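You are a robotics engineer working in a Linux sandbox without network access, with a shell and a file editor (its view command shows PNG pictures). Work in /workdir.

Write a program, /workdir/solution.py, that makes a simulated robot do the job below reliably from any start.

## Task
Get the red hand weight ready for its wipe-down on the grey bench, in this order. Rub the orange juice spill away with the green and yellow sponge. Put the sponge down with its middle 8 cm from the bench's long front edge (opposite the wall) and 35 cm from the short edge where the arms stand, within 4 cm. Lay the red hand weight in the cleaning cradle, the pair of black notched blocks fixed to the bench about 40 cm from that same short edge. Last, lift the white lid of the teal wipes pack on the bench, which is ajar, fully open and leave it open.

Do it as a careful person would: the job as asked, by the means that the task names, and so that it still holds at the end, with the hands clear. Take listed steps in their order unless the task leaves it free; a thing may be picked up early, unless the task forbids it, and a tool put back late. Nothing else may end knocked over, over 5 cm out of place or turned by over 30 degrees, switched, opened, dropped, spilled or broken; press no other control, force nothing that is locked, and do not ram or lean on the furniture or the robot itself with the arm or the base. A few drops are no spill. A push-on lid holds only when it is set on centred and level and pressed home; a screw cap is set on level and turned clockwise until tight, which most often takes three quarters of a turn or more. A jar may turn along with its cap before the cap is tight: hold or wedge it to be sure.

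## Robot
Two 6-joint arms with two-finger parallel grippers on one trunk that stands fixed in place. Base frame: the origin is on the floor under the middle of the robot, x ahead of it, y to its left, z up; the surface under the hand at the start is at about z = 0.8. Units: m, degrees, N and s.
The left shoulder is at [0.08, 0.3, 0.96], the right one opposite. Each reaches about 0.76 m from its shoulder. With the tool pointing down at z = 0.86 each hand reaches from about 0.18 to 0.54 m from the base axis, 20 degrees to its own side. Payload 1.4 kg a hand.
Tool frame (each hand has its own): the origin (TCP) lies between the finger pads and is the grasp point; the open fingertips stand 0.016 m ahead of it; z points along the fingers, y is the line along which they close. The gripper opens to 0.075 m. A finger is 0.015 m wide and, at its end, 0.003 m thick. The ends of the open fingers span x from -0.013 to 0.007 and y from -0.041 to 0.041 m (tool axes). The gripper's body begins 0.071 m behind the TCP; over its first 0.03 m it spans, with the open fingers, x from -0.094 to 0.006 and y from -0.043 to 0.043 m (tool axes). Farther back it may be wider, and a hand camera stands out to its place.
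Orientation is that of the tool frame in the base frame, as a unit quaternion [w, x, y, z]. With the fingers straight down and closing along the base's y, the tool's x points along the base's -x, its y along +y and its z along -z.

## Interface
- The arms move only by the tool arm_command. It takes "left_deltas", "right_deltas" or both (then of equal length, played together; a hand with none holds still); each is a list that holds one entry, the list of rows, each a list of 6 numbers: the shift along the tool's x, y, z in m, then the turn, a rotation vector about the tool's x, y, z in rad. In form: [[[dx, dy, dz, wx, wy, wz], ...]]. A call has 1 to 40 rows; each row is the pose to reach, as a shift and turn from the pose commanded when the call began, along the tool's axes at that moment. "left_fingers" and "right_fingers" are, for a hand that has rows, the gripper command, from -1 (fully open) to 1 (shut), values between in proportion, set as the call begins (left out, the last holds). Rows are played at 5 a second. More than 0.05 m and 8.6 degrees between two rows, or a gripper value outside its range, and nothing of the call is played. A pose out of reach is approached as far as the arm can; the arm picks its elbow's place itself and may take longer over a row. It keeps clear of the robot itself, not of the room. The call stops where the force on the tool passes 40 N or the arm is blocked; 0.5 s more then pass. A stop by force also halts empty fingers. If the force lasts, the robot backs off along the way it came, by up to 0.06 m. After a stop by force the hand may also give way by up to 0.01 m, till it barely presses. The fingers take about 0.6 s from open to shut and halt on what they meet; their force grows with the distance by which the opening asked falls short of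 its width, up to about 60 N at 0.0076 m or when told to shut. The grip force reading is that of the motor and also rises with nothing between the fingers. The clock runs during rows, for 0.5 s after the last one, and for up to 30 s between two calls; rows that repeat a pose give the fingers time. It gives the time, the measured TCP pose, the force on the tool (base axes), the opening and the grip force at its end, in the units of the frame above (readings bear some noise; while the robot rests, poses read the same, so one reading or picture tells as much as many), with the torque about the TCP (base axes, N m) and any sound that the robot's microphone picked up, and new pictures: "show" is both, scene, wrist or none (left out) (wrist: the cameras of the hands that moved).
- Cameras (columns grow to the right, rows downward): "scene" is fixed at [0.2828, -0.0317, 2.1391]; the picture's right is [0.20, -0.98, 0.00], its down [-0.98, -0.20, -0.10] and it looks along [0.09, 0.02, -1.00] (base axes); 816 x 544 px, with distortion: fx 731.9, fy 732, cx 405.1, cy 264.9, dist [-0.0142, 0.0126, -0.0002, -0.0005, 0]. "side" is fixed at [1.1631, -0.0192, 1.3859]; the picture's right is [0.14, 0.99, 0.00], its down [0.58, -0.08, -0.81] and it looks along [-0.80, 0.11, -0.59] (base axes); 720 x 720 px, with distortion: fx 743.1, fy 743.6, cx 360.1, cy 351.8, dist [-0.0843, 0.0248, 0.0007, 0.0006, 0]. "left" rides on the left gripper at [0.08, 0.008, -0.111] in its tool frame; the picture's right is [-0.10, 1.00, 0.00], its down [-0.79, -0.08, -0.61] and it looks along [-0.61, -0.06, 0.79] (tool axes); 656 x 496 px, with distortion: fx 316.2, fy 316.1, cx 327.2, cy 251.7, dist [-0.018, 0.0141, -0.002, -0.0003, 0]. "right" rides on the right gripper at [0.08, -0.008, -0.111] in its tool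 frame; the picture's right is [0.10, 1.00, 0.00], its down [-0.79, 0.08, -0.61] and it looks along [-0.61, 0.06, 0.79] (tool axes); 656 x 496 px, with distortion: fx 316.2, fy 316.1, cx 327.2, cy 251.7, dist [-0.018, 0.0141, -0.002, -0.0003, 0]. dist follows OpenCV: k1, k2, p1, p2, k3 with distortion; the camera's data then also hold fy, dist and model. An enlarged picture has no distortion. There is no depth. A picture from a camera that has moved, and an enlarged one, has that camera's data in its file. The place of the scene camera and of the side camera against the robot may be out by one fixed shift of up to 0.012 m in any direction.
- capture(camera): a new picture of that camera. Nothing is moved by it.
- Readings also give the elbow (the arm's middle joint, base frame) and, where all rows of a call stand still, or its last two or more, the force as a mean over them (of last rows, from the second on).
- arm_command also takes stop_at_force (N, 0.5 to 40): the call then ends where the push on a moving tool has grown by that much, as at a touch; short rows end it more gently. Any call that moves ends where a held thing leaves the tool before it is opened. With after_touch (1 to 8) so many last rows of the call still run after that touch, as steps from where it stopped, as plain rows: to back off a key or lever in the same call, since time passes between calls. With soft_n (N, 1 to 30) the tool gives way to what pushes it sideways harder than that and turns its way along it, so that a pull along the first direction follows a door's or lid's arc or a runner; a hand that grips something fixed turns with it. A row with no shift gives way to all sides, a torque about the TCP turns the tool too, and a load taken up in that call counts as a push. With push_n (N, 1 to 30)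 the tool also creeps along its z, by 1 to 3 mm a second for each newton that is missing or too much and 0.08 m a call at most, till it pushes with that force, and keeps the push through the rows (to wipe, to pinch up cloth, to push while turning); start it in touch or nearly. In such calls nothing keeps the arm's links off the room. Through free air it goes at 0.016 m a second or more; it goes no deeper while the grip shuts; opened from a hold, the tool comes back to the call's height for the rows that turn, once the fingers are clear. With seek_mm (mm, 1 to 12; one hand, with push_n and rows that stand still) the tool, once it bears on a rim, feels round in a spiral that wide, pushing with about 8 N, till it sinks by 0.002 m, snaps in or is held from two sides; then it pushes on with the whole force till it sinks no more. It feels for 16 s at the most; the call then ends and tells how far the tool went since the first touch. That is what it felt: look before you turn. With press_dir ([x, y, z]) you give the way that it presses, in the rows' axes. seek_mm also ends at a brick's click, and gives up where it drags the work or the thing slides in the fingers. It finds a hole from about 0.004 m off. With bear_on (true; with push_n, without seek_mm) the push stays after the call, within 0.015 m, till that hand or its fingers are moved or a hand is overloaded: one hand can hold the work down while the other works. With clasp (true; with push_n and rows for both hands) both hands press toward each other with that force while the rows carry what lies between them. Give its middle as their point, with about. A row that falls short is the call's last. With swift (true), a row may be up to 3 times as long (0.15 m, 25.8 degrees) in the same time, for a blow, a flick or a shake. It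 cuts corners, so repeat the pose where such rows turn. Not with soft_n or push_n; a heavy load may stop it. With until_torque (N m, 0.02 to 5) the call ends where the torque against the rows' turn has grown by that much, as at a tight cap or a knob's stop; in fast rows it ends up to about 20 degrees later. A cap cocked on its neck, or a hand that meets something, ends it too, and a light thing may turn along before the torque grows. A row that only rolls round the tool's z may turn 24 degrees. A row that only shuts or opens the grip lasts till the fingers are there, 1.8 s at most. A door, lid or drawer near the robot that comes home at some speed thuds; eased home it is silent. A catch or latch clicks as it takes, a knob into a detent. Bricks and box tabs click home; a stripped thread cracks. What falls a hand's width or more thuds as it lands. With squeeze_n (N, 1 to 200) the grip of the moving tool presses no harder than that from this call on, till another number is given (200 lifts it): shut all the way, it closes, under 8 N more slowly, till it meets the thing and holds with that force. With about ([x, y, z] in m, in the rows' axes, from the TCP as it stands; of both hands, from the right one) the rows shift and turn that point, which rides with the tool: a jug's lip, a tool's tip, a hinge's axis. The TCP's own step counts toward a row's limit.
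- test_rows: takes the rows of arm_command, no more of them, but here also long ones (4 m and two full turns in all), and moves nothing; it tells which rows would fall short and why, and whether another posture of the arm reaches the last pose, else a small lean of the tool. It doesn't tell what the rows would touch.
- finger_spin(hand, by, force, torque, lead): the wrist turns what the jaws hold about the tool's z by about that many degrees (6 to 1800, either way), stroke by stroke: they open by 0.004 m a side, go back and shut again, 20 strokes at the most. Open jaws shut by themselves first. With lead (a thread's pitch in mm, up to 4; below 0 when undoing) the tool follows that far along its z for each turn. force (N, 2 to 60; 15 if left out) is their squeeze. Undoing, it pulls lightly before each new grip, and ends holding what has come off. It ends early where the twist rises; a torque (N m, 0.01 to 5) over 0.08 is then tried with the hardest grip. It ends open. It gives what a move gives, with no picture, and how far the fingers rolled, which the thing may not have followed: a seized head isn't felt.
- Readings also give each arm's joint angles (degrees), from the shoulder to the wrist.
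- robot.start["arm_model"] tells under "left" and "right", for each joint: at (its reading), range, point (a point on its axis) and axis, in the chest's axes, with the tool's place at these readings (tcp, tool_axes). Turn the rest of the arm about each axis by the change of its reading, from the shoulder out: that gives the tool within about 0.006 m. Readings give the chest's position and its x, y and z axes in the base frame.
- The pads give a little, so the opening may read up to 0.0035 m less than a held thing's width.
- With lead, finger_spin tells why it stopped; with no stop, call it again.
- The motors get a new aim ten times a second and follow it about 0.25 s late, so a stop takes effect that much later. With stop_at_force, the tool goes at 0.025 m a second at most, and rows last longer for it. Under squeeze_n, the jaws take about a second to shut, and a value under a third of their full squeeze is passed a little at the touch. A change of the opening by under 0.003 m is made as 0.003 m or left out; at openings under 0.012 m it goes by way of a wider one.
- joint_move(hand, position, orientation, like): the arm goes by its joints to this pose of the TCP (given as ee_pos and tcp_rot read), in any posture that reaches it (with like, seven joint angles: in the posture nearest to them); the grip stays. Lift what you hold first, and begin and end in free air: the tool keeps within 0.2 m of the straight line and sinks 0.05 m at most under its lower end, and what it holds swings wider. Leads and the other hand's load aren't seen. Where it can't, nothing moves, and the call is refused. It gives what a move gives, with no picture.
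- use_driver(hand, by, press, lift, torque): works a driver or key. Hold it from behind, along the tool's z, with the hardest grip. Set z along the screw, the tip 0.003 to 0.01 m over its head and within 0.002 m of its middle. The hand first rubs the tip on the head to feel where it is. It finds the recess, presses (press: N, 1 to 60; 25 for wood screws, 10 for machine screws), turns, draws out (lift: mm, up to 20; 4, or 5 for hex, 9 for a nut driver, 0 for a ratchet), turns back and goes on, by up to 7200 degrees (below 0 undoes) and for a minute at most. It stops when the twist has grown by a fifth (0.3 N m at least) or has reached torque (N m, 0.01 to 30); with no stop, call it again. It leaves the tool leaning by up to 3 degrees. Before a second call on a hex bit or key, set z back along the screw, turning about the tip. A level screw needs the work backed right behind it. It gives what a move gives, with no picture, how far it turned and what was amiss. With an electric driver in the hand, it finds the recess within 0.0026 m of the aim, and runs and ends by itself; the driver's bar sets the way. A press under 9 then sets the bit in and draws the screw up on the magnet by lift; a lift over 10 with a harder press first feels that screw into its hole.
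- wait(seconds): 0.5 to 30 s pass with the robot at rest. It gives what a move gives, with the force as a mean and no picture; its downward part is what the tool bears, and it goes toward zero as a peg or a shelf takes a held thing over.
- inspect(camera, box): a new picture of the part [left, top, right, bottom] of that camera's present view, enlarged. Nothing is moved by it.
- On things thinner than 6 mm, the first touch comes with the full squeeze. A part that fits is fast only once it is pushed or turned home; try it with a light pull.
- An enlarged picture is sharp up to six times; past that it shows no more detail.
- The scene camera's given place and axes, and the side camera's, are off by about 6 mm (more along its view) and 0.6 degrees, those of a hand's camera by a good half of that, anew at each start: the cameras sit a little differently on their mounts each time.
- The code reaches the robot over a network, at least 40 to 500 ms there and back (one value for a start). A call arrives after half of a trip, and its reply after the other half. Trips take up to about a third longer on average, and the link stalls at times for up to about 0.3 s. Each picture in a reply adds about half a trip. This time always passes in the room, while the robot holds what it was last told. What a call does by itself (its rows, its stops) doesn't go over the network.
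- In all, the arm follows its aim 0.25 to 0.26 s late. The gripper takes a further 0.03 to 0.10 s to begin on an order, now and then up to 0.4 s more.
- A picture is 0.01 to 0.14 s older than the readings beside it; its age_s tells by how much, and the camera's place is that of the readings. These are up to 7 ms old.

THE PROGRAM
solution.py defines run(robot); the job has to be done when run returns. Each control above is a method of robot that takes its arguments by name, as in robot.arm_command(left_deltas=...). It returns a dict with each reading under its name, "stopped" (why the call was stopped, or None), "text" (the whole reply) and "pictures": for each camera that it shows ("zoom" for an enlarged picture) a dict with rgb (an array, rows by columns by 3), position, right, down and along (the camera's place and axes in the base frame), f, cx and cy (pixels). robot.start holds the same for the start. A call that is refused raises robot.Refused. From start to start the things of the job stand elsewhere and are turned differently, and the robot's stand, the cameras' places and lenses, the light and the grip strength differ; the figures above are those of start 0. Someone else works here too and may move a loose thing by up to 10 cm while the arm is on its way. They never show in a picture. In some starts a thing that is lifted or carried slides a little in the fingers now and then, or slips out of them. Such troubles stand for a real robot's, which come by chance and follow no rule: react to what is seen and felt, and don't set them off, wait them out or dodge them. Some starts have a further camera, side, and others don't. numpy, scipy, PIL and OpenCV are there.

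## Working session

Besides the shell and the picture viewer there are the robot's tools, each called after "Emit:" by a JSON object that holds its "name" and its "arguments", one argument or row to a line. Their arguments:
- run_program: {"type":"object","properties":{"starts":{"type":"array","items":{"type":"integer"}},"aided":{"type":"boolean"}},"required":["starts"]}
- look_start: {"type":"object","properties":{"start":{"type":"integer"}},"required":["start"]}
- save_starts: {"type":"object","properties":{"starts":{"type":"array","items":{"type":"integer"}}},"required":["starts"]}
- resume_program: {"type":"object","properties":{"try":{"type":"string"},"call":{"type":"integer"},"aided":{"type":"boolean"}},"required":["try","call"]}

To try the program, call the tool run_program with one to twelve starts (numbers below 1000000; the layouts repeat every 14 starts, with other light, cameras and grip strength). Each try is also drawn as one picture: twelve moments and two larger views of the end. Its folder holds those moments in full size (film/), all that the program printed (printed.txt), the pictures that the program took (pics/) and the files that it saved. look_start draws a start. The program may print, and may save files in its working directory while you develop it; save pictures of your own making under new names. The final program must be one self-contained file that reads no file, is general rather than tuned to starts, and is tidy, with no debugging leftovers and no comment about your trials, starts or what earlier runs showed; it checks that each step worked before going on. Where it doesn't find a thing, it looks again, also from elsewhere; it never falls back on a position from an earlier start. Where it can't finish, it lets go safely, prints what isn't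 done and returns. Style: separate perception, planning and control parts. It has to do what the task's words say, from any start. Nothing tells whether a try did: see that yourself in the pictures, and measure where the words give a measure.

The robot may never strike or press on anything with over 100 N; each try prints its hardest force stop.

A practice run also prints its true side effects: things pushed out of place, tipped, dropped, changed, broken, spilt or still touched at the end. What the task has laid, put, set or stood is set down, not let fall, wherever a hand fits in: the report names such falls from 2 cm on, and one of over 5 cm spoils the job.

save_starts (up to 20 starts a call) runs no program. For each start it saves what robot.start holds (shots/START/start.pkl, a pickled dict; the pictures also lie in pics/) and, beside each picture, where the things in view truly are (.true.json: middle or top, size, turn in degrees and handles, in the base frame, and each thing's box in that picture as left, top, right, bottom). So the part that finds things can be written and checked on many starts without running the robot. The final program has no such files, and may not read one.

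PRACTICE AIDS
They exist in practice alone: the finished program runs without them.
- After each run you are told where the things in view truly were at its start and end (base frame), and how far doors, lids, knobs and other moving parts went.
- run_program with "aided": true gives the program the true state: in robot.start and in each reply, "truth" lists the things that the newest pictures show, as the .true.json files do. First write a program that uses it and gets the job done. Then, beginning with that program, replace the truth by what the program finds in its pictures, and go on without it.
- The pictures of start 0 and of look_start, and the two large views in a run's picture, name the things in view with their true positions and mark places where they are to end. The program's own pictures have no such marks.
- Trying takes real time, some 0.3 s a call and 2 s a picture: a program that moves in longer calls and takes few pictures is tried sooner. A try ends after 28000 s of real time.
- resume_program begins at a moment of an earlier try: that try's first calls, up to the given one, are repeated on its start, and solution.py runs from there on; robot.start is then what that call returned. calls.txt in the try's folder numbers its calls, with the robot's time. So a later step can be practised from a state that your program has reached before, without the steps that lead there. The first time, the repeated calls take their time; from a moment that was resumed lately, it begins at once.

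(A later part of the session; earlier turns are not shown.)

Emit:
{"name": "run_program", "arguments": {
  "starts": [26,27,28,30,33,36],
  "aided": true
}}

```text
start 26: the program ran to its end; ended at 251 s after 111 calls; force stops 0; side effects: none; picture: runs/022_start26/film.png
truly, at the start (base frame, m): sponge middle [0.416, 0.246, 0.816]; hand weight middle [0.406, 0.086, 0.826], turned -78.0 degrees; right cleaning cradle top [0.73, -0.11, 0.804], turned 90.0 degrees; bench wipes pack lid middle [0.487, -0.095, 0.873], turned to 30.0 degrees (shut 0.0, open 150.0); paper cup middle [0.41, -0.38, 0.856], turned 90.0 degrees; dial middle [0.53, -0.38, 0.848], turned to 0.0 degrees (shut 0.0, open 355.0); kitchen timer middle [0.53, -0.38, 0.817], turned -180.0 degrees; wet wipe middle [0.48, -0.095, 0.834], its own corners [[0.498, -0.015, 0.833], [0.462, -0.015, 0.834], [0.462, -0.175, 0.834], [0.498, -0.175, 0.833]], 39% lying open; wipes pack middle [0.48, -0.095, 0.823], turned 180.0 degrees; right bench drawer middle [0.627, 0.12, 0.66], slid to 0.0 (shut 0.0, open 0.36)
truly, at the end (base frame, m): sponge middle [0.68, 0.208, 0.816]; hand weight middle [0.738, -0.117, 0.834], turned 1.0 degrees; right cleaning cradle top [0.73, -0.11, 0.804], turned 90.0 degrees; bench wipes pack lid middle [0.556, -0.094, 0.865], turned to 150.0 degrees (shut 0.0, open 150.0); paper cup middle [0.41, -0.38, 0.856], turned 90.0 degrees; dial middle [0.53, -0.38, 0.848], turned to 0.0 degrees (shut 0.0, open 355.0); kitchen timer middle [0.53, -0.38, 0.817], turned -180.0 degrees; wet wipe middle [0.484, -0.096, 0.834], its own corners [[0.501, -0.015, 0.833], [0.465, -0.016, 0.834], [0.467, -0.176, 0.834], [0.503, -0.175, 0.833]], 40% lying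 open; wipes pack middle [0.484, -0.095, 0.823], turned -179.0 degrees
truly, parts that move: bench wipes pack lid turns from 0 (shut) to 150 (open) degrees: 30 at the start, 30 to 150 on the way, 150 at the end; dial turns from 0 (shut) to 355 (open) degrees: 0 at the start, 0 to 0 on the way, 0 at the end; right bench drawer slides from 0 (shut) to 360 (open) mm: 0 at the start, 0 to 0 on the way, 0 at the end; middle bench drawer slides from 0 (shut) to 360 (open) mm: 0 at the start, 0 to 0 on the way, 0 at the end; kitchen scale tare button slides from 0 (shut) to 2 (open) mm: -0 at the start, -0 to -0 on the way, -0 at the end
SABOTAGE drop sponge 19 33 [0.65 0.19 0.87]
Setback: dropped
Setback: the weight has been moved
SABOTAGE drop weight 30 40 [ 0.76 -0.09  1.  ]
Setback: row 1 steps farther than a row can; nothing moved
SABOTAGE lid 135.33333333333331
Setback: lid
All done.
calls 110 real 545

start 27: the program ran to its end; ended at 157 s after 87 calls; force stops 0; side effects: red hand weight was dropped, not set down; hand weight was let fall 7 cm into its place; picture: runs/022_start27/film.png
truly, at the start (base frame, m): sponge middle [0.616, 0.161, 0.816]; hand weight middle [0.385, 0.142, 0.826], turned -161.0 degrees; right cleaning cradle top [0.68, -0.16, 0.804], turned 90.0 degrees; bench wipes pack lid middle [0.437, -0.145, 0.873], turned to 30.0 degrees (shut 0.0, open 150.0); paper cup middle [0.36, -0.43, 0.856], turned 90.0 degrees; dial middle [0.48, -0.43, 0.848], turned to 0.0 degrees (shut 0.0, open 355.0); kitchen timer middle [0.48, -0.43, 0.817], turned -180.0 degrees; wet wipe middle [0.43, -0.145, 0.834], its own corners [[0.448, -0.065, 0.833], [0.412, -0.065, 0.834], [0.412, -0.225, 0.834], [0.448, -0.225, 0.833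]], 39% lying open; wipes pack middle [0.43, -0.145, 0.823], turned 180.0 degrees; kitchen scale tare button middle [0.745, -0.314, 0.819], slid to -0.0 (shut 0.0, open 0.002); right bench drawer middle [0.577, 0.07, 0.66], slid to 0.0 (shut 0.0, open 0.36); kitchen scale middle [0.8, -0.4, 0.809], turned 180.0 degrees
truly, at the end (base frame, m): sponge middle [0.635, 0.166, 0.816]; cleaning bench top top [0.98, -0.14, 0.8], turned 90.0 degrees; hand weight middle [0.664, -0.096, 0.828], turned -13.0 degrees; right cleaning cradle top [0.68, -0.16, 0.804], turned 90.0 degrees; bench wipes pack lid middle [0.437, -0.145, 0.873], turned to 30.0 degrees (shut 0.0, open 150.0); paper cup middle [0.36, -0.43, 0.856], turned 90.0 degrees; wet wipe middle [0.43, -0.145, 0.834], its own corners [[0.448, -0.065, 0.833], [0.412, -0.065, 0.834], [0.412, -0.225, 0.834], [0.448, -0.225, 0.833]], 39% lying open; dial middle [0.48, -0.43, 0.848], turned to 0.0 degrees (shut 0.0, open 355.0); wipes pack middle [0.43, -0.145, 0.823], turned 180.0 degrees; kitchen timer middle [0.48, -0.43, 0.817], turned -180.0 degrees
truly, parts that move: bench wipes pack lid turns from 0 (shut) to 150 (open) degrees: 30 at the start, 30 to 30 on the way, 30 at the end; dial turns from 0 (shut) to 355 (open) degrees: 0 at the start, 0 to 0 on the way, 0 at the end; kitchen scale tare button slides from 0 (shut) to 2 (open) mm: -0 at the start, -0 to -0 on the way, -0 at the end; right bench drawer slides from 0 (shut) to 360 (open) mm: 0 at the start, 0 to 0 on the way, 0 at the end; middle bench drawer slides from 0 (shut) to 360 (open) mm: 0 at the start, 0 to 0 on the way, 0 at the end
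SABOTAGE drop sponge 14 22 [0.64 0.11 0.83]
Setback: dropped
SABOTAGE drop weight 27 40 [ 0.7  -0.11  0.99]
Setback: dropped
Setback: the weight can't be reached
Setback: the weight can't be reached
Setback: the weight can't be reached
Setback: the weight can't be reached
Setback: the weight can't be reached
Setback: the weight can't be reached
Setback: the weight can't be reached
Setback: the weight can't be reached
Not done: lay the weight in the cradle; open the lid
calls 87 real 414

start 28: the program ran to its end; ended at 331 s after 177 calls; force stops 0; side effects: none; picture: runs/022_start28/film.png
truly, at the start (base frame, m): sponge middle [0.564, 0.278, 0.816]; cleaning bench top top [0.98, -0.04, 0.8], turned 90.0 degrees; hand weight middle [0.441, 0.162, 0.826], turned -100.0 degrees; right cleaning cradle top [0.68, -0.06, 0.804], turned 90.0 degrees; bench wipes pack lid middle [0.437, -0.045, 0.873], turned to 30.0 degrees (shut 0.0, open 150.0); dial middle [0.48, -0.33, 0.848], turned to 0.0 degrees (shut 0.0, open 355.0); kitchen timer middle [0.48, -0.33, 0.817], turned -180.0 degrees; paper cup middle [0.36, -0.33, 0.856], turned 90.0 degrees; kitchen scale tare button middle [0.745, -0.214, 0.819], slid to -0.0 (shut 0.0, open 0.002); wipes pack middle [0.43, -0.045, 0.823], turned 180.0 degrees; kitchen scale middle [0.8, -0.3, 0.809], turned 180.0 degrees; right bench drawer middle [0.577, 0.17, 0.66], slid to 0.0 (shut 0.0, open 0.36)
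truly, at the end (base frame, m): sponge middle [0.623, 0.266, 0.816]; cleaning bench top top [0.98, -0.04, 0.8], turned 90.0 degrees; hand weight middle [0.671, -0.038, 0.831], turned 164.0 degrees; right cleaning cradle top [0.68, -0.06, 0.804], turned 90.0 degrees; bench wipes pack lid middle [0.436, -0.077, 0.873], turned to 29.5 degrees (shut 0.0, open 150.0); paper cup middle [0.36, -0.33, 0.856], turned 90.0 degrees; dial middle [0.48, -0.33, 0.848], turned to 0.0 degrees (shut 0.0, open 355.0); kitchen timer middle [0.48, -0.33, 0.817], turned -180.0 degrees; wet wipe middle [0.43, -0.076, 0.834], its own corners [[0.448, 0.003, 0.833], [0.412, 0.004, 0.834], [0.412, -0.156, 0.834], [0.448, -0.156, 0.833]], 40% lying open; wipes pack middle [0.43, -0.077, 0.823], turned 180.0 degrees
truly, parts that move: bench wipes pack lid turns from 0 (shut) to 150 (open) degrees: 30 at the start, 29.5 to 30 on the way, 29.5 at the end; dial turns from 0 (shut) to 355 (open) degrees: 0 at the start, 0 to 0 on the way, 0 at the end; kitchen scale tare button slides from 0 (shut) to 2 (open) mm: -0 at the start, -0 to -0 on the way, -0 at the end; right bench drawer slides from 0 (shut) to 360 (open) mm: 0 at the start, 0 to 0 on the way, 0 at the end
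SABOTAGE drop sponge 21 33 [0.61 0.22 0.88]
Setback: dropped
Setback: the weight has been moved
SABOTAGE drop weight 13 40 [0.5  0.15 1.01]
Setback: dropped
SABOTAGE askew [-0.007  0.026  0.005  0.     0.    -0.222]
Setback: askew
Setback: the weight is not where it was seen
Setback: the weight is not where it was seen
Setback: the weight is not where it was seen
Setback: the weight is not where it was seen
Setback: the weight is not where it was seen
Setback: the weight is not where it was seen
Not done: lay the weight in the cradle; open the lid
calls 177 real 688

start 30: the program ran to its end; ended at 258 s after 130 calls; force stops 0; side effects: none; picture: runs/022_start30/film.png
truly, at the start (base frame, m): sponge middle [0.639, 0.237, 0.816]; hand weight middle [0.447, 0.115, 0.826], turned 2.0 degrees; right cleaning cradle top [0.73, -0.11, 0.804], turned 90.0 degrees; bench wipes pack lid middle [0.487, -0.095, 0.873], turned to 30.0 degrees (shut 0.0, open 150.0); paper cup middle [0.41, -0.38, 0.856], turned 90.0 degrees; dial middle [0.53, -0.38, 0.848], turned to 0.0 degrees (shut 0.0, open 355.0); kitchen timer middle [0.53, -0.38, 0.817], turned -180.0 degrees; wet wipe middle [0.48, -0.095, 0.834], its own corners [[0.498, -0.015, 0.833], [0.462, -0.015, 0.834], [0.462, -0.175, 0.834], [0.498, -0.175, 0.833]], 39% lying open; wipes pack middle [0.48, -0.095, 0.823], turned 180.0 degrees; right bench drawer middle [0.627, 0.12, 0.66], slid to 0.0 (shut 0.0, open 0.36)
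truly, at the end (base frame, m): sponge middle [0.696, 0.22, 0.816]; hand weight middle [0.72, -0.152, 0.832], turned 178.0 degrees; right cleaning cradle top [0.73, -0.11, 0.804], turned 90.0 degrees; bench wipes pack lid middle [0.494, -0.12, 0.873], turned to 29.2 degrees (shut 0.0, open 150.0); paper cup middle [0.41, -0.38, 0.856], turned 90.0 degrees; dial middle [0.53, -0.38, 0.848], turned to 0.0 degrees (shut 0.0, open 355.0); kitchen timer middle [0.53, -0.38, 0.817], turned -180.0 degrees; wet wipe middle [0.488, -0.121, 0.834], its own corners [[0.503, -0.041, 0.833], [0.467, -0.042, 0.834], [0.473, -0.202, 0.834], [0.509, -0.2, 0.833]], 40% lying open; wipes pack middle [0.488, -0.121, 0.823], turned -179.0 degrees
truly, parts that move: bench wipes pack lid turns from 0 (shut) to 150 (open) degrees: 30 at the start, 29.2 to 30 on the way, 29.2 at the end; dial turns from 0 (shut) to 355 (open) degrees: 0 at the start, 0 to 0 on the way, 0 at the end; right bench drawer slides from 0 (shut) to 360 (open) mm: 0 at the start, 0 to 0 on the way, 0 at the end; middle bench drawer slides from 0 (shut) to 360 (open) mm: 0 at the start, 0 to 0 on the way, 0 at the end; kitchen scale tare button slides from 0 (shut) to 2 (open) mm: -0 at the start, -0 to -0 on the way, -0 at the end
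SABOTAGE drop sponge 7 27 [0.64 0.24 0.9 ]
Setback: dropped
SABOTAGE drop weight 11 40 [0.5  0.11 1.01]
Setback: dropped
SABOTAGE askew [-0.005 -0.037  0.005  0.     0.     0.131]
Setback: askew
Setback: the weight can't be reached
Setback: the weight can't be reached
Setback: the weight can't be reached
Setback: the weight can't be reached
Setback: the weight can't be reached
Setback: the weight can't be reached
Setback: the weight can't be reached
Not done: lay the weight in the cradle; open the lid
calls 130 real 572

start 33: the program ran to its end; ended at 215 s after 99 calls; force stops 0; side effects: none; picture: runs/022_start33/film.png
truly, at the start (base frame, m): sponge middle [0.603, 0.294, 0.816]; cleaning bench top top [1.03, -0.04, 0.8], turned 90.0 degrees; hand weight middle [0.416, 0.213, 0.826], turned -108.0 degrees; right cleaning cradle top [0.73, -0.06, 0.804], turned 90.0 degrees; bench wipes pack lid middle [0.487, -0.045, 0.873], turned to 30.0 degrees (shut 0.0, open 150.0); paper cup middle [0.41, -0.33, 0.856], turned 90.0 degrees; dial middle [0.53, -0.33, 0.848], turned to 0.0 degrees (shut 0.0, open 355.0); kitchen timer middle [0.53, -0.33, 0.817], turned -180.0 degrees; wet wipe middle [0.48, -0.045, 0.834], its own corners [[0.498, 0.035, 0.833], [0.462, 0.035, 0.834], [0.462, -0.125, 0.834], [0.498, -0.125, 0.833]], 39% lying open; wipes pack middle [0.48, -0.045, 0.823], turned 180.0 degrees; right bench drawer middle [0.627, 0.17, 0.66], slid to 0.0 (shut 0.0, open 0.36)
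truly, at the end (base frame, m): sponge middle [0.686, 0.265, 0.816]; cleaning bench top top [1.03, -0.04, 0.8], turned 90.0 degrees; hand weight middle [0.608, 0.038, 0.826], turned -46.0 degrees; right cleaning cradle top [0.73, -0.06, 0.804], turned 90.0 degrees; bench wipes pack lid middle [0.463, -0.054, 0.855], turned to -0.0 degrees (shut 0.0, open 150.0); paper cup middle [0.41, -0.33, 0.856], turned 90.0 degrees; dial middle [0.53, -0.33, 0.848], turned to 0.0 degrees (shut 0.0, open 355.0); kitchen timer middle [0.53, -0.33, 0.817], turned -180.0 degrees; wipes pack middle [0.464, -0.054, 0.823], turned -174.0 degrees
truly, parts that move: bench wipes pack lid turns from 0 (shut) to 150 (open) degrees: 30 at the start, -0 to 30 on the way, -0 at the end; dial turns from 0 (shut) to 355 (open) degrees: 0 at the start, 0 to 0 on the way, 0 at the end; right bench drawer slides from 0 (shut) to 360 (open) mm: 0 at the start, 0 to 0 on the way, 0 at the end; middle bench drawer slides from 0 (shut) to 360 (open) mm: 0 at the start, 0 to 0 on the way, 0 at the end; kitchen scale tare button slides from 0 (shut) to 2 (open) mm: -0 at the start, -0 to -0 on the way, -0 at the end
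Setback: the weight has been moved
SABOTAGE drop sponge 10 23 [0.67 0.23 0.86]
Setback: dropped
SABOTAGE drop weight 19 40 [0.65 0.06 1.07]
Setback: row 1 steps farther than a row can; nothing moved
Setback: the weight can't be reached
Setback: the weight can't be reached
Setback: the weight can't be reached
Setback: the weight can't be reached
Setback: the weight can't be reached
Setback: the weight can't be reached
Setback: the weight can't be reached
Setback: the weight can't be reached
Not done: lay the weight in the cradle; open the lid
calls 98 real 516

start 36: the program ran to its end; ended at 342 s after 171 calls; force stops 0; side effects: none; picture: runs/022_start36/film.png
truly, at the start (base frame, m): sponge middle [0.567, 0.156, 0.816]; cleaning bench top top [1.03, -0.14, 0.8], turned 90.0 degrees; hand weight middle [0.384, 0.102, 0.826], turned 23.0 degrees; right cleaning cradle top [0.73, -0.16, 0.804], turned 90.0 degrees; bench wipes pack lid middle [0.487, -0.145, 0.873], turned to 30.0 degrees (shut 0.0, open 150.0); paper cup middle [0.41, -0.43, 0.856], turned 90.0 degrees; wet wipe middle [0.48, -0.145, 0.834], its own corners [[0.498, -0.065, 0.833], [0.462, -0.065, 0.834], [0.462, -0.225, 0.834], [0.498, -0.225, 0.833]], 39% lying open; wipes pack middle [0.48, -0.145, 0.823], turned 180.0 degrees; dial middle [0.53, -0.43, 0.848], turned to 0.0 degrees (shut 0.0, open 355.0); kitchen timer middle [0.53, -0.43, 0.817], turned -180.0 degrees; right bench drawer middle [0.627, 0.07, 0.66], slid to 0.0 (shut 0.0, open 0.36); kitchen scale tare button middle [0.795, -0.314, 0.819], slid to -0.0 (shut 0.0, open 0.002)
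truly, at the end (base frame, m): sponge middle [0.686, 0.162, 0.816]; cleaning bench top top [1.03, -0.14, 0.8], turned 90.0 degrees; hand weight middle [0.73, -0.16, 0.832], turned -180.0 degrees; right cleaning cradle top [0.73, -0.16, 0.804], turned 90.0 degrees; bench wipes pack lid middle [0.556, -0.145, 0.865], turned to 150.0 degrees (shut 0.0, open 150.0); paper cup middle [0.41, -0.43, 0.856], turned 90.0 degrees; wet wipe middle [0.484, -0.145, 0.834], its own corners [[0.503, -0.065, 0.833], [0.467, -0.065, 0.834], [0.466, -0.225, 0.834], [0.501, -0.225, 0.833]], 39% lying open; wipes pack middle [0.484, -0.145, 0.823], turned 180.0 degrees; dial middle [0.53, -0.43, 0.848], turned to 0.0 degrees (shut 0.0, open 355.0); kitchen timer middle [0.53, -0.43, 0.817], turned -180.0 degrees
truly, parts that move: bench wipes pack lid turns from 0 (shut) to 150 (open) degrees: 30 at the start, 30 to 150 on the way, 150 at the end; dial turns from 0 (shut) to 355 (open) degrees: 0 at the start, 0 to 0 on the way, 0 at the end; right bench drawer slides from 0 (shut) to 360 (open) mm: 0 at the start, 0 to 0 on the way, 0 at the end; kitchen scale tare button slides from 0 (shut) to 2 (open) mm: -0 at the start, -0 to -0 on the way, -0 at the end
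SABOTAGE drop sponge 18 23 [0.66 0.13 0.8 ]
Setback: dropped
SABOTAGE drop weight 18 40 [ 0.62 -0.01  1.03]
Setback: dropped
SABOTAGE askew [-0.012 -0.031  0.005  0.     0.    -0.08 ]
Setback: askew
SABOTAGE lid 54.666666666666664
Setback: lid
All done.
calls 171 real 675
```

```bash
cd /workdir; ls; wc -l src/*.py; cat dev/build.sh; ls runs | tail -20
```

```text
dev
pics
runs
shots
solution.py
src
src_v1
start0
  167 src/a_geom.py
  100 src/b_see.py
  283 src/c_find.py
  392 src/d_plan.py
  233 src/e_arm.py
  289 src/f_job.py
   59 src/x_ctl0.py
   22 src/x_drag.py
   14 src/x_e1.py
   28 src/x_e2.py
   45 src/x_e3.py
   43 src/x_e4.py
   29 src/x_e5.py
   27 src/x_e6.py
   41 src/x_reg.py
   38 src/x_sab.py
   81 src/z_dev.py
 1891 total
cd /workdir; cat src/a_geom.py src/b_see.py src/c_find.py src/d_plan.py src/e_arm.py src/f_job.py $([ "$1" = final ] || echo src/z_dev.py) > solution.py; python3 -c "import ast;ast.parse(open('solution.py').read())"; wc -l solution.py
019_start9
020_start9
021_start14
021_start15
021_start16
021_start17
021_start18
021_start19
021_start20
021_start21
021_start22
021_start23
021_start24
021_start25
022_start26
022_start27
022_start28
022_start30
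022_start33
022_start36
```

```bash
cd /workdir; cat src/a_geom.py src/b_see.py
```

```text
import collections
import itertools
import math
from dataclasses import dataclass, replace

import cv2
import numpy as np
from scipy.optimize import least_squares
from scipy.spatial.transform import Rotation

UP = np.array([0.0, 0.0, 1.0])
BENCH_Z = 0.8
NO_POINTS = np.zeros((0, 3))


# ---------------------------------------------------------------- geometry

def rot(axis, degrees):
    c, s = math.cos(math.radians(degrees)), math.sin(math.radians(degrees))
    if axis == "x":
        return np.array([[1, 0, 0], [0, c, -s], [0, s, c]])
    if axis == "y":
        return np.array([[c, 0, s], [0, 1, 0], [-s, 0, c]])
    return np.array([[c, -s, 0], [s, c, 0], [0, 0, 1]])


def pose(position=(0, 0, 0), rotation=None):
    T = np.eye(4)
    T[:3, 3] = position
    if rotation is not None:
        T[:3, :3] = rotation
    return T


def level_pose(position, yaw):
    return pose(position, rot("z", yaw))


def inverse(T):
    return pose(-T[:3, :3].T @ T[:3, 3], T[:3, :3].T)


def apply(T, points):
    return np.asarray(points) @ T[:3, :3].T + T[:3, 3]


def shifted(T, shift):
    return pose(T[:3, 3] + shift, T[:3, :3])


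def nudged(T, step):
    """T shifted by step[:3] and turned about its own origin by the rotation vector step[3:], in base axes."""
    return pose(T[:3, 3] + step[:3], cv2.Rodrigues(np.array(step[3:], float))[0] @ T[:3, :3])


def difference(A, B):
    """The step that nudges A onto B."""
    return np.r_[B[:3, 3] - A[:3, 3], Rotation.from_matrix(B[:3, :3] @ A[:3, :3].T).as_rotvec()]


def yaw_of(T):
    return math.degrees(math.atan2(T[1, 0], T[0, 0]))


def wrap(degrees, period=360.0):
    return (degrees + period / 2) % period - period / 2


def grid(xs, ys, zs):
    return np.array(list(itertools.product(xs, ys, zs)), float)


def between(a, b, count):
    return np.linspace(np.asarray(a, float), np.asarray(b, float), count)


def near_patch(rim, point, margin):
    """Whether a point lies, seen from above, within a margin of the convex patch that the rim's points span."""
    hull = cv2.convexHull(np.float32(1000 * rim[:, :2]))
    return cv2.pointPolygonTest(hull, (1000 * point[0], 1000 * point[1]), True) > -1000 * margin


def tool_pose(position, heading, tilt, lean=0):
    """Fingers down, swung by tilt toward the heading, then by lean about the heading's line."""
    return pose(position, rot("z", heading) @ rot("x", lean) @ rot("y", 180 - tilt))


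def backed(T, distance):
    """The tool pose T drawn back along its fingers."""
    return shifted(T, -distance * T[:3, 2])


class Kinematics:
    """Closed-form model of one arm. Joints: pan, shoulder, elbow, pitch, swing, roll (degrees).

    error is the step from the tool's pose as read to its pose among the things as the cameras place them."""

    SOFTNESS = np.array([0.72, 0.72, 0.72, 5.73, 5.73, 5.73])  # degrees per N m

    def __init__(self, start, side):
        model = start["arm_model"][side]
        chest = pose(start["chest position"], np.array(start["chest axes"]).T)
        p = apply(chest, model["point"])
        tool = chest @ pose(model["tcp"], np.array(model["tool_axes"]).T)
        swing_axis = chest[:3, :3] @ model["axis"][5]
        wrist = p[5] + swing_axis * ((p[6] - p[5]) @ swing_axis)
        self.base = np.array([p[0, 0], p[0, 1], p[1, 2]])
        self.lead = np.linalg.norm(p[1] - self.base)
        self.upper, self.fore, self.drop = (np.linalg.norm(b - a) for a, b in ((p[1], p[3]), (p[3], p[4]), (p[4], wrist)))
        bend = math.degrees(math.acos((p[3] - p[1]) @ (p[4] - p[3]) / self.upper / self.fore))
        self.straight = model["at"][3] - bend
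        self.tip = tool[:3, :3].T @ (tool[:3, 3] - wrist)
        span = np.array(model["range"])
        self.low = np.array([-140, span[1, 0], self.straight, span[4, 0], span[5, 0] - 90, span[6, 0]])
        self.high = np.array([140, span[1, 1], span[3, 1], span[4, 1], span[5, 1] - 90, span[6, 1]])
        self.error = np.zeros(6)

    def forward(self, q):
        slopes = np.radians([q[1], q[1] + q[2] - self.straight, q[1] + q[2] + q[3]])
        lengths = np.array([self.upper, self.fore, self.drop])
        wrist = self.base + rot("z", q[0]) @ [self.lead + lengths @ np.sin(slopes), 0, lengths @ np.cos(slopes)]
        R = rot("z", q[0]) @ rot("y", q[1] + q[2] + q[3]) @ rot("x", q[4]) @ rot("z", q[5])
        return pose(wrist + R @ self.tip, R)

    def solve(self, T):
        """Joint angles for a tool pose, and roughly how far (m) it lies within the arm's range."""
        w = T[:3, 3] - T[:3, :3] @ self.tip - self.base
        pan = math.degrees(math.atan2(w[1], w[0]))
        M = rot("z", -pan) @ T[:3, :3]
        pitch = math.atan2(M[0, 2], M[2, 2]) % (2 * math.pi)
        out = math.hypot(w[0], w[1]) - self.lead - self.drop * math.sin(pitch)
        up = w[2] - self.drop * math.cos(pitch)
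        cosine = (out ** 2 + up ** 2 - self.upper ** 2 - self.fore ** 2) / (2 * self.upper * self.fore)
        bend = math.acos(min(1.0, max(-1.0, cosine)))
        shoulder = math.atan2(out, up) - math.atan2(self.fore * math.sin(bend), self.upper + self.fore * math.cos(bend))
        shoulder, elbow = math.degrees(shoulder), math.degrees(bend) + self.straight
        swing = -math.degrees(math.asin(min(1.0, max(-1.0, M[1, 2]))))
        q = np.array([pan, shoulder, elbow, math.degrees(pitch) - shoulder - elbow, swing,
                      math.degrees(math.atan2(M[1, 0], M[1, 1]))])
        room = np.minimum(q - self.low, self.high - q)
        return q, min(self.upper + self.fore - math.hypot(out, up), 0.0015 * room.min() if bend else 0.0)

    def raised(self, q, z):
        """The posture q with the shoulder turned up until the TCP is at least at the height z."""
        x, _, h = rot("z", -q[0]) @ (self.forward(q)[:3, 3] - self.base) - [self.lead, 0, 0]
        turn = math.asin(min(1.0, (z - self.base[2]) / math.hypot(x, h))) - math.atan2(h, x)
        return q - [0, max(0.0, math.degrees(turn)), 0, 0, 0, 0]

    def sag(self, q, force):
        """The turn of the joints' aim with which the TCP exerts a force (N, base axes) and stays where it is."""
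        levers = np.array([self.forward(q + turn)[:3, 3] for turn in np.eye(6)]) - self.forward(q)[:3, 3]
        return self.SOFTNESS * (levers @ force) / math.radians(1)

    def reach(self, T):
        return self.solve(nudged(T, -self.error))

    def place(self, q):
        return nudged(self.forward(q), self.error)

    def line(self, poses):
        """Postures along straight lines from the first pose through the others."""
        postures = []
        for A, B in zip(poses, poses[1:]):
            step = difference(A, B)
            shares = np.linspace(0, 1, 2 + int(np.linalg.norm(step[:3]) / 0.008))[1:]
            postures += [self.reach(nudged(A, share * step))[0] for share in shares]
        return postures


# ---------------------------------------------------------------- perception: pictures and outlines

# name: hue range (degrees), least saturation, least chroma as a share of the bench's brightness
COLOURS = {
    "red": (-22, 13, 0.45, 0.20),
    "orange": (15, 42, 0.16, 0.14),
    "yellow": (36, 75, 0.33, 0.09),
    "green": (75, 165, 0.11, 0.06),
    "teal": (168, 202, 0.38, 0.20),
}


class View:
    """One picture, undistorted and white-balanced, with its camera."""

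    def __init__(self, picture):
        axes = np.column_stack([picture["right"], picture["down"], picture["along"]])
        self.frame = pose(picture["position"], Rotation.from_matrix(axes).as_matrix())
        self.focal = np.array([picture["f"], picture.get("fy", picture["f"])], float)
        self.centre = np.array([picture["cx"], picture["cy"]], float)
        rgb = np.asarray(picture["rgb"], np.float32)
        self.valid = np.ones(rgb.shape[:2], np.uint8)
        if picture.get("dist") is not None:
            K = np.array([[self.focal[0], 0, self.centre[0]], [0, self.focal[1], self.centre[1]], [0, 0, 1]])
            maps = cv2.initUndistortRectifyMap(K, np.array(picture["dist"], float), None, K, rgb.shape[1::-1], cv2.CV_32FC1)
            rgb = cv2.remap(rgb, *maps, cv2.INTER_LINEAR, borderMode=cv2.BORDER_REPLICATE)
            self.valid = cv2.remap(self.valid, *maps, cv2.INTER_NEAREST)
        rgb = cv2.GaussianBlur(rgb, (0, 0), 0.9)
        sample = rgb[::4, ::4].reshape(-1, 3)
        grey = sample[np.ptp(sample, axis=1) < 0.3 * sample.max(axis=1)]
        level = grey.mean(axis=1)
        low, high = np.percentile(level, [70, 92])
        self.rgb = rgb / np.median(grey[(level >= low) & (level <= high)], axis=0).astype(np.float32)
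        self.hue, self.saturation, self.value = cv2.split(cv2.cvtColor(self.rgb, cv2.COLOR_RGB2HSV))

    def project(self, points, frame=None):
        local = apply(inverse(self.frame if frame is None else frame), points)
        return local[..., :2] / np.maximum(local[..., 2:], 0.01) * self.focal + self.centre

    def on_plane(self, pixels, z):
        pixels = np.asarray(pixels, float)
        rays = np.concatenate([(pixels - self.centre) / self.focal, np.ones_like(pixels[..., :1])], -1) @ self.frame[:3, :3].T
        return self.frame[:3, 3] + rays * (z - self.frame[2, 3]) / np.minimum(rays[..., 2:], -1e-3)

    def mask(self, *colours):
        found = np.zeros(self.valid.shape, bool)
        for name in colours:
            if name == "black":
                found |= self.value < 0.42
                continue
            low, high, saturation, chroma = COLOURS[name]
            found |= (((self.hue - low) % 360 <= high - low) & (self.saturation > saturation)
                      & (self.saturation * self.value > chroma))
        return cv2.morphologyEx(found.astype(np.uint8) & self.valid, cv2.MORPH_OPEN, np.ones((3, 3), np.uint8))

    def paint(self, parts, frame=None):
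        """The pixels that convex parts (arrays of points in the base frame) would cover."""
        canvas = np.zeros(self.valid.shape, np.uint8)
        for part in parts:
            corners = np.clip(self.project(part, frame), -1e4, 1e4)
            cv2.fillConvexPoly(canvas, cv2.convexHull(np.round(corners).astype(np.int32)), 1)
        return canvas


def grown(mask, pixels):
    return cv2.dilate(mask, cv2.getStructuringElement(cv2.MORPH_ELLIPSE, (2 * pixels + 1,) * 2))


def blobs(mask, least=25):
    """The mask's connected pieces with their holes filled, largest first."""
    contours = cv2.findContours(mask, cv2.RETR_EXTERNAL, cv2.CHAIN_APPROX_SIMPLE)[0]
    for contour in sorted(contours, key=cv2.contourArea, reverse=True):
        if cv2.contourArea(contour) >= least:
            yield cv2.drawContours(np.zeros_like(mask), [contour], -1, 1, cv2.FILLED)


def outline(view, mask, hidden=None, most=220):
    """Points on the mask's border, but for those where the picture ends or something stands in front."""
    blind = 1 - view.valid
    blind[[0, -1]] = 1
    blind[:, [0, -1]] = 1
    blind = grown(blind if hidden is None else blind | hidden, 3)
    contours = cv2.findContours(mask, cv2.RETR_EXTERNAL, cv2.CHAIN_APPROX_NONE)[0]
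    points = np.vstack([c[:, 0] for c in contours] + [np.zeros((0, 2), int)])
    points = points[blind[points[:, 1], points[:, 0]] == 0]
    return points[::len(points) // most + 1].astype(float)


def outline_misfit(view, points, parts, frame=None):
    """Signed distances (pixels) from outline points to the silhouette of convex parts."""
    distances = []
    for part in parts:
        corners = view.project(part, frame)
        corners = corners[cv2.convexHull(corners.astype(np.float32), returnPoints=False)[:, 0]]
        edges = np.roll(corners, -1, axis=0) - corners
        normals = edges[:, ::-1] * [1, -1] / (np.linalg.norm(edges, axis=1, keepdims=True) + 1e-9)
        distances.append((points @ normals.T - (corners * normals).sum(axis=1)).max(axis=1))
    return np.min(distances, axis=0) + 0.5
```

```bash
cd /workdir; cat src/c_find.py
```

```text
# ---------------------------------------------------------------- perception: the things of the job

def ring(x, radius, corners):
    angles = np.arange(corners) * 2 * np.pi / corners
    return np.c_[np.full(corners, x), radius * np.cos(angles), radius * np.sin(angles)]


def slab(half_x, half_y, radius, heights):
    """Outlines of a rounded rectangle, in order, at each of the heights."""
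    angles = np.radians([quarter + step for quarter in (0, 90, 180, 270) for step in (1, 23, 45, 67, 89)])
    way = np.c_[np.cos(angles), np.sin(angles)]
    flat = np.sign(way) * [half_x - radius, half_y - radius] + radius * way
    return np.vstack([np.c_[flat, np.full(len(flat), z)] for z in heights])


@dataclass(frozen=True, eq=False)
class Shape:
    """A thing's colours, its convex parts (x is its long way), its origin's height over the bench and its weight."""
    name: str
    colours: tuple
    parts: list
    rest: float = 0.0
    newtons: float = 0.0

    def at(self, T):
        return [apply(T, part) for part in self.parts]


HEAD = np.vstack([ring(0.046, 0.0255, 6), ring(0.0505, 0.03, 6), ring(0.078, 0.03, 6), ring(0.0826, 0.0255, 6)])
HANDLE = np.vstack([ring(x, 0.015 - 1.2 * x * x, 12) for x in (-0.05, -0.025, 0, 0.025, 0.05)])
WEIGHT = Shape("weight", ("red",), [HEAD, HEAD * [-1, 1, 1], HANDLE], 0.026, 9.8)
SPONGE = Shape("sponge", ("green", "yellow"), [np.vstack([slab(0.045, 0.03, 0.008, [-0.014, 0.014]),
                                                          slab(0.043, 0.028, 0.007, [-0.016, 0.016])])], 0.016)
PACK = Shape("pack", ("teal",), [np.vstack([slab(0.08, 0.04, 0.01, [0.001]), slab(0.082, 0.055, 0.01, [0.01, 0.028]),
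                                            slab(0.07, 0.04, 0.01, [0.044]),
                                            grid([-0.111, 0.111], [-0.058, 0.058], [0.0236])])])
RAMP = np.array([(x, y, z) for x in (0.061, 0.105) for y, z in ((0, 0), (0.014, 0.004), (0.051, 0.024), (0.065, 0.019), (0.065, 0))])
CRADLE = Shape("cradle", ("black",), [RAMP * [a, b, 1] for a in (1, -1) for b in (1, -1)]
               + [grid([0.061 * a, 0.105 * a], [-0.065, 0.065], [0, 0.004]) for a in (1, -1)])
LOOSE = (SPONGE, WEIGHT, PACK)
SPONGE_ON_EDGE = pose([0, 0, 0.033], rot("x", 90))
CRADLE_SEAT = 0.004
HINGE = np.array([0.0, -0.037, 0.05])
LID = grid([-0.055, 0.055], [0, 0.083], [-0.002, 0.008])
LID_FRONT = np.array([between((0.016 * side, 0.073, 0.003), (0.038 * side, 0.073, 0.003), 12) for side in (1, -1)])
LID_AJAR, LID_OPEN = 30.0, 150.0
FINGER_EDGES = np.array([[(0.008, 0.0105, -0.03), (0.008, 0, 0.015)], [(-0.004, 0, 0.015), (-0.0105, 0, 0.008)],
                         [(-0.0105, 0, 0.008), (-0.045, 0, -0.03)]])


def lid_pose(pack, angle):
    """The lid's frame: x along the hinge, y toward its tab."""
    return pack @ pose(HINGE, rot("x", angle))


def sample(image, pixels):
    """The image's values at an array of pixel positions."""
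    flat = np.asarray(pixels, np.float32).reshape(-1, pixels.shape[-2], 2)
    values = cv2.remap(image, flat[..., 0], flat[..., 1], cv2.INTER_LINEAR, borderMode=cv2.BORDER_REPLICATE)
    return values.reshape(pixels.shape[:-1] + image.shape[2:])


def pixels_of(mask):
    return np.argwhere(mask)[:, ::-1]


def footprint(view, mask, z):
    """Middle, length, width and yaw of the rectangle round a mask, laid on the plane at z."""
    points = view.on_plane(cv2.convexHull(pixels_of(mask))[:, 0], z)[:, :2]
    middle, sides, yaw = cv2.minAreaRect(points.astype(np.float32))
    return np.array(middle), max(sides), min(sides), yaw if sides[0] > sides[1] else yaw + 90


def colour_mask(view, shape):
    return cv2.morphologyEx(view.mask(*shape.colours), cv2.MORPH_CLOSE, np.ones((5, 5), np.uint8))


def shape_outline(view, shape, mask, hidden=None):
    """The outline to fit a shape to; the pack's print and lid notch its mask, so only its hull counts."""
    points = outline(view, mask, hidden)
    if shape is PACK and len(points):
        hull = cv2.convexHull(pixels_of(mask))
        points = points[[cv2.pointPolygonTest(hull, tuple(point), True) < 1.5 for point in points]]
    return points


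def robust_fit(misfit, guess):
    for scale in (20, 1):
        guess = least_squares(misfit, guess, loss="soft_l1", f_scale=scale, x_scale=0.01, max_nfev=30).x
    return guess


def fit_on_plane(view, shape, mask, guess, hidden=None):
    """The pose, shifted and turned about the vertical from a guess, that best explains the mask, and its misfit (m)."""
    points = shape_outline(view, shape, mask, hidden)
    if len(points) < 25:
        return guess, math.inf
    pixel = np.linalg.norm(guess[:3, 3] - view.frame[:3, 3]) / view.focal[0]

    def moved(x):
        return nudged(guess, np.array([x[0], x[1], 0, 0, 0, x[2]]))

    def misfit(x):
        blur = x[3] / pixel
        return np.r_[outline_misfit(view, points, shape.at(moved(x))) - blur, x[:3] / [0.02, 0.02, 0.3], 4 * blur]

    x = robust_fit(misfit, np.zeros(4))
    return moved(x), np.percentile(abs(misfit(x)[:-4]), 75) * pixel


def find(view, shape, within):
    """The pose of a thing lying on the bench, or None. within(point) tells where it may be."""
    length, width = np.ptp(np.vstack(shape.parts), axis=0)[:2]
    pieces = [(mask, footprint(view, mask, BENCH_Z + 0.025)[0]) for mask in blobs(colour_mask(view, shape), 100)]
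    pieces = [piece for piece in pieces if within(piece[1])][:4]
    groups = [sum(mask for mask, b in pieces if np.linalg.norm(a - b) < 0.85 * length) for _, a in pieces[:1]]
    stances = [(pose(shape.rest * UP), 0.0)] + ([(SPONGE_ON_EDGE, 0.001)] if shape is SPONGE else [])
    best, least = None, 0.0045
    for mask in [mask for mask, _ in pieces] + groups:
        middle, long, wide, yaw = footprint(view, mask, BENCH_Z + 0.025)
        if not (0.8 < long / length < 1.6 and 0.45 < wide / width < 1.9):
            continue
        for turn, (stance, doubt) in itertools.product((0, 90) if long < 1.3 * wide else (0,), stances):
            T, misfit = fit_on_plane(view, shape, mask, level_pose([*middle, BENCH_Z], yaw + turn) @ stance)
            if misfit + doubt < least:
                best, least = T, misfit + doubt
    return best if best is None or lies_flat(best) else facing_green(view, best)


def lies_flat(T):
    return T[2, 2] > 0.5


def facing_green(view, T):
    """The pose of the sponge on its edge, turned so that its z points out of the green face."""
    inside = view.paint(SPONGE.at(T))
    green, way = pixels_of(view.mask("green") & inside), np.diff(view.project(apply(T, [[0, 0, 0], [0, 0, 0.01]])), axis=0)[0]
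    return T if ((green - pixels_of(inside).mean(axis=0)) @ way).sum() > 0 else T @ pose(rotation=rot("y", 180))


def find_cradle(view):
    """The nearest pair of empty black blocks side by side; the frame's y points toward the arms."""
    blocks = [(mask, *footprint(view, mask, BENCH_Z + 0.012)) for mask in blobs(view.mask("black"), 200)]
    blocks = [block for block in blocks if 0.11 < block[2] < 0.17 and 0.035 < block[3] < 0.075]
    found = []
    for a, b in itertools.combinations(blocks, 2):
        apart = a[1] - b[1]
        if abs(np.linalg.norm(apart) - 0.166) < 0.02 and abs(wrap(a[4] - b[4], 180)) < 15:
            yaw = math.degrees(math.atan2(apart[1], apart[0])) % 180
            T, misfit = fit_on_plane(view, CRADLE, a[0] | b[0], level_pose([*(a[1] + b[1]) / 2, BENCH_Z], yaw))
            if misfit < 0.0045:
                found.append(T)
    return min(found, key=lambda T: T[0, 3], default=None)


def find_bench(view, cradle):
    """The bench's frame at the corner of its front and short edges: x along the front edge, y out over it."""
    frame = cradle @ pose(rotation=rot("z", -90))
    distances, corner = np.arange(0.15, 0.65, 0.003), []
    for outward, ends in (([-1, 0, 0], ([0, -0.2, 0], [0, 0.35, 0])), ([0, 1, 0], ([-0.3, 0, 0], [0.15, 0, 0]))):
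        points = apply(frame, distances[:, None, None] * outward + between(*ends, 80))
        brightness = np.percentile(sample(view.value, view.project(points)), 60, axis=1)
        edges = [k for k in range(10, len(distances) - 10) if brightness[k:k + 10].max() < 0.72 < brightness[k - 10:k - 3].max()]
        if not edges:
            return None
        corner.append(distances[edges[0]] * np.array(outward))
    return frame @ pose(sum(corner))


def facing_arms(pack):
    """The pack's pose with its y, the side where the lid gapes, toward the arms."""
    return level_pose(pack[:3, 3], yaw_of(pack) % 180)


def find_spill(view, within, covered):
    """Points round the juice on the bench, with its glint; none if it is clean. covered: parts that stand in the way."""
    free = 1 - grown(view.paint(covered), 3)
    juice = view.mask("orange") & free
    glint = (view.value > 1.45).astype(np.uint8) & free
    pieces = [piece for piece in blobs(grown(juice | glint, 1), 12) if (piece & juice).any()]
    rims = [view.on_plane(cv2.convexHull(pixels_of(piece))[:, 0], BENCH_Z) for piece in pieces]
    rims = [rim for rim in rims if within(rim.mean(axis=0)) and 0.004 < np.ptp(rim, axis=0).max() < 0.2]
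    return np.vstack([rim for rim in rims if np.linalg.norm(rim.mean(axis=0) - rims[0].mean(axis=0)) < 0.1] + [NO_POINTS])


def measure_lid(view, pack):
    """The lid's angle, from the farthest place behind the pack at which its front rim shows as an edge."""
    image, across = np.log(view.rgb + 0.1), 0.0012 * pack[:3, 1]
    for angle in np.arange(LID_OPEN + 6, 105, -1):
        front = apply(lid_pose(pack, angle), LID_FRONT)
        contrast = sample(image, view.project(front + across)) - sample(image, view.project(front - across))
        if np.linalg.norm(contrast.mean(axis=1), axis=1).min() > 0.15:
            return min(angle, LID_OPEN)
    return LID_AJAR


def measure_overhang(view, T, way, hand):
    """How far the weight's end lies beyond its place at T, along the unit vector way; None if the hand hides that end."""
    seen, expected = mask_near(view, WEIGHT, T, 60), view.paint(WEIGHT.at(T))
    end = view.paint([T[:3, 3] + 0.09 * way + grid([-0.004, 0.004], [-0.004, 0.004], [0])])
    if not seen.any() or (end & view.paint([hand])).any():
        return None
    reaches = [(view.on_plane(pixels_of(mask), T[2, 3]) @ way).max() for mask in (seen, expected)]
    return reaches[0] - reaches[1]


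def find_mount(view, tool, width):
    """The hand camera's true place in the tool frame, from the open fingers' edges, and how clear these were."""
    mount = inverse(tool) @ view.frame
    points, normals = [], []
    for side in (1, -1):
        edges = (FINGER_EDGES + [0, width / 2, 0]) * [1, side, 1]
        inside = view.project(edges.mean(axis=(0, 1)), mount)
        for a, b in edges:
            start, end = view.project(np.array([a, b]), mount)
            normal = (end - start)[::-1] * [1, -1] / np.linalg.norm(end - start)
            count = 2 + int(np.linalg.norm(end - start) / 4)
            points.append(between(a, b, count))
            normals += [normal * np.sign(normal @ (start - inside))] * count
    points, normals = np.vstack(points), np.array(normals)
    brightness = np.log(view.value + 0.1)
    shift = np.zeros(3)
    for step, reach in ((0.0015, 9), (0.0004, 4)):
        shifts = shift + step * grid(*[range(-reach, reach + 1)] * 3)
        pixels = view.project(points - shifts[:, None], mount)
        contrast = np.clip(sample(brightness, pixels + 2 * normals) - sample(brightness, pixels - 2 * normals), -0.1, 0.6).mean(axis=1)
        shift = shifts[contrast.argmax()]
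    return shifted(mount, shift), contrast.max()


def hand_mask(view, tool, width):
    """The pixels that the dark fingers and gripper body take up."""
    parts = [grid([-0.1, 0.012], [side * (width / 2 - 0.008), side * (width / 2 + 0.04)], [-0.08, 0.022]) for side in (1, -1)]
    parts.append(grid([-0.1, 0.01], [-0.08, 0.08], [-0.1, -0.05]))
    dark = (view.value < 0.55) & (view.saturation * view.value < 0.1)
    return grown(dark.astype(np.uint8) & view.paint([apply(tool, part) for part in parts]), 2)


def mask_near(view, shape, T, pixels):
    """The pieces of the thing's colour that lie mostly within so many pixels of where it is expected, without thin strips."""
    expected, mask = grown(view.paint(shape.at(T)), pixels), colour_mask(view, shape)
    if shape is not PACK:
        radius = max(2, round(0.005 * view.focal[0] / np.linalg.norm(T[:3, 3] - view.frame[:3, 3])))
        filled = sum(blobs(mask, 100), np.zeros_like(mask))
        mask = filled & grown(1 - grown(1 - filled, radius), radius + 4)
    pieces = [piece for piece in blobs(mask, 100) if (piece & expected).sum() > 0.4 * piece.sum()]
    return sum(pieces, np.zeros_like(expected))


def register(view, tool, width, shape, T, tilt_doubt):
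    """The step from the believed to the true tool pose, seen by the hand camera against a thing at T; or None."""
    mount = inverse(tool) @ view.frame
    points = shape_outline(view, shape, mask_near(view, shape, T, 50), hand_mask(view, tool, width))
    if len(points) < 40:
        return None
    spread = np.array([0.012, 0.012, 0.01, tilt_doubt, tilt_doubt, 0.05])
    blur = 2.5 if shape is PACK else 1.0
    best, least = None, 2.5
    for roll in (0, 20, 40) if shape is WEIGHT else (0,):
        parts = shape.at(T @ pose(rotation=rot("x", roll)))

        def misfit(step):
            return outline_misfit(view, points, parts, nudged(tool, step) @ mount) / blur

        def tempered(step, scale):
            distances = misfit(step)
            return np.r_[distances / (1 + (distances / scale) ** 2) ** 0.25 * math.sqrt(30 / len(points)), step / spread]

        step = np.zeros(6)
        for scale in (20, 1):
            step = least_squares(tempered, step, x_scale=spread, max_nfev=30, args=(scale,)).x
        rest = np.percentile(abs(misfit(step)), 70)
        if rest < least and np.all(abs(step) < [0.045, 0.045, 0.03, 0.16, 0.16, 0.3]):
            best, least = step, rest
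    return best


def has_moved(before, now, shape, T):
    """Whether a fixed camera shows a thing's colours near its place where it showed none before."""
    fresh = now.mask(*shape.colours) & (1 - grown(before.mask(*COLOURS), 2)) & grown(now.paint(shape.at(T)), 65)
    return fresh.sum() > 130
```

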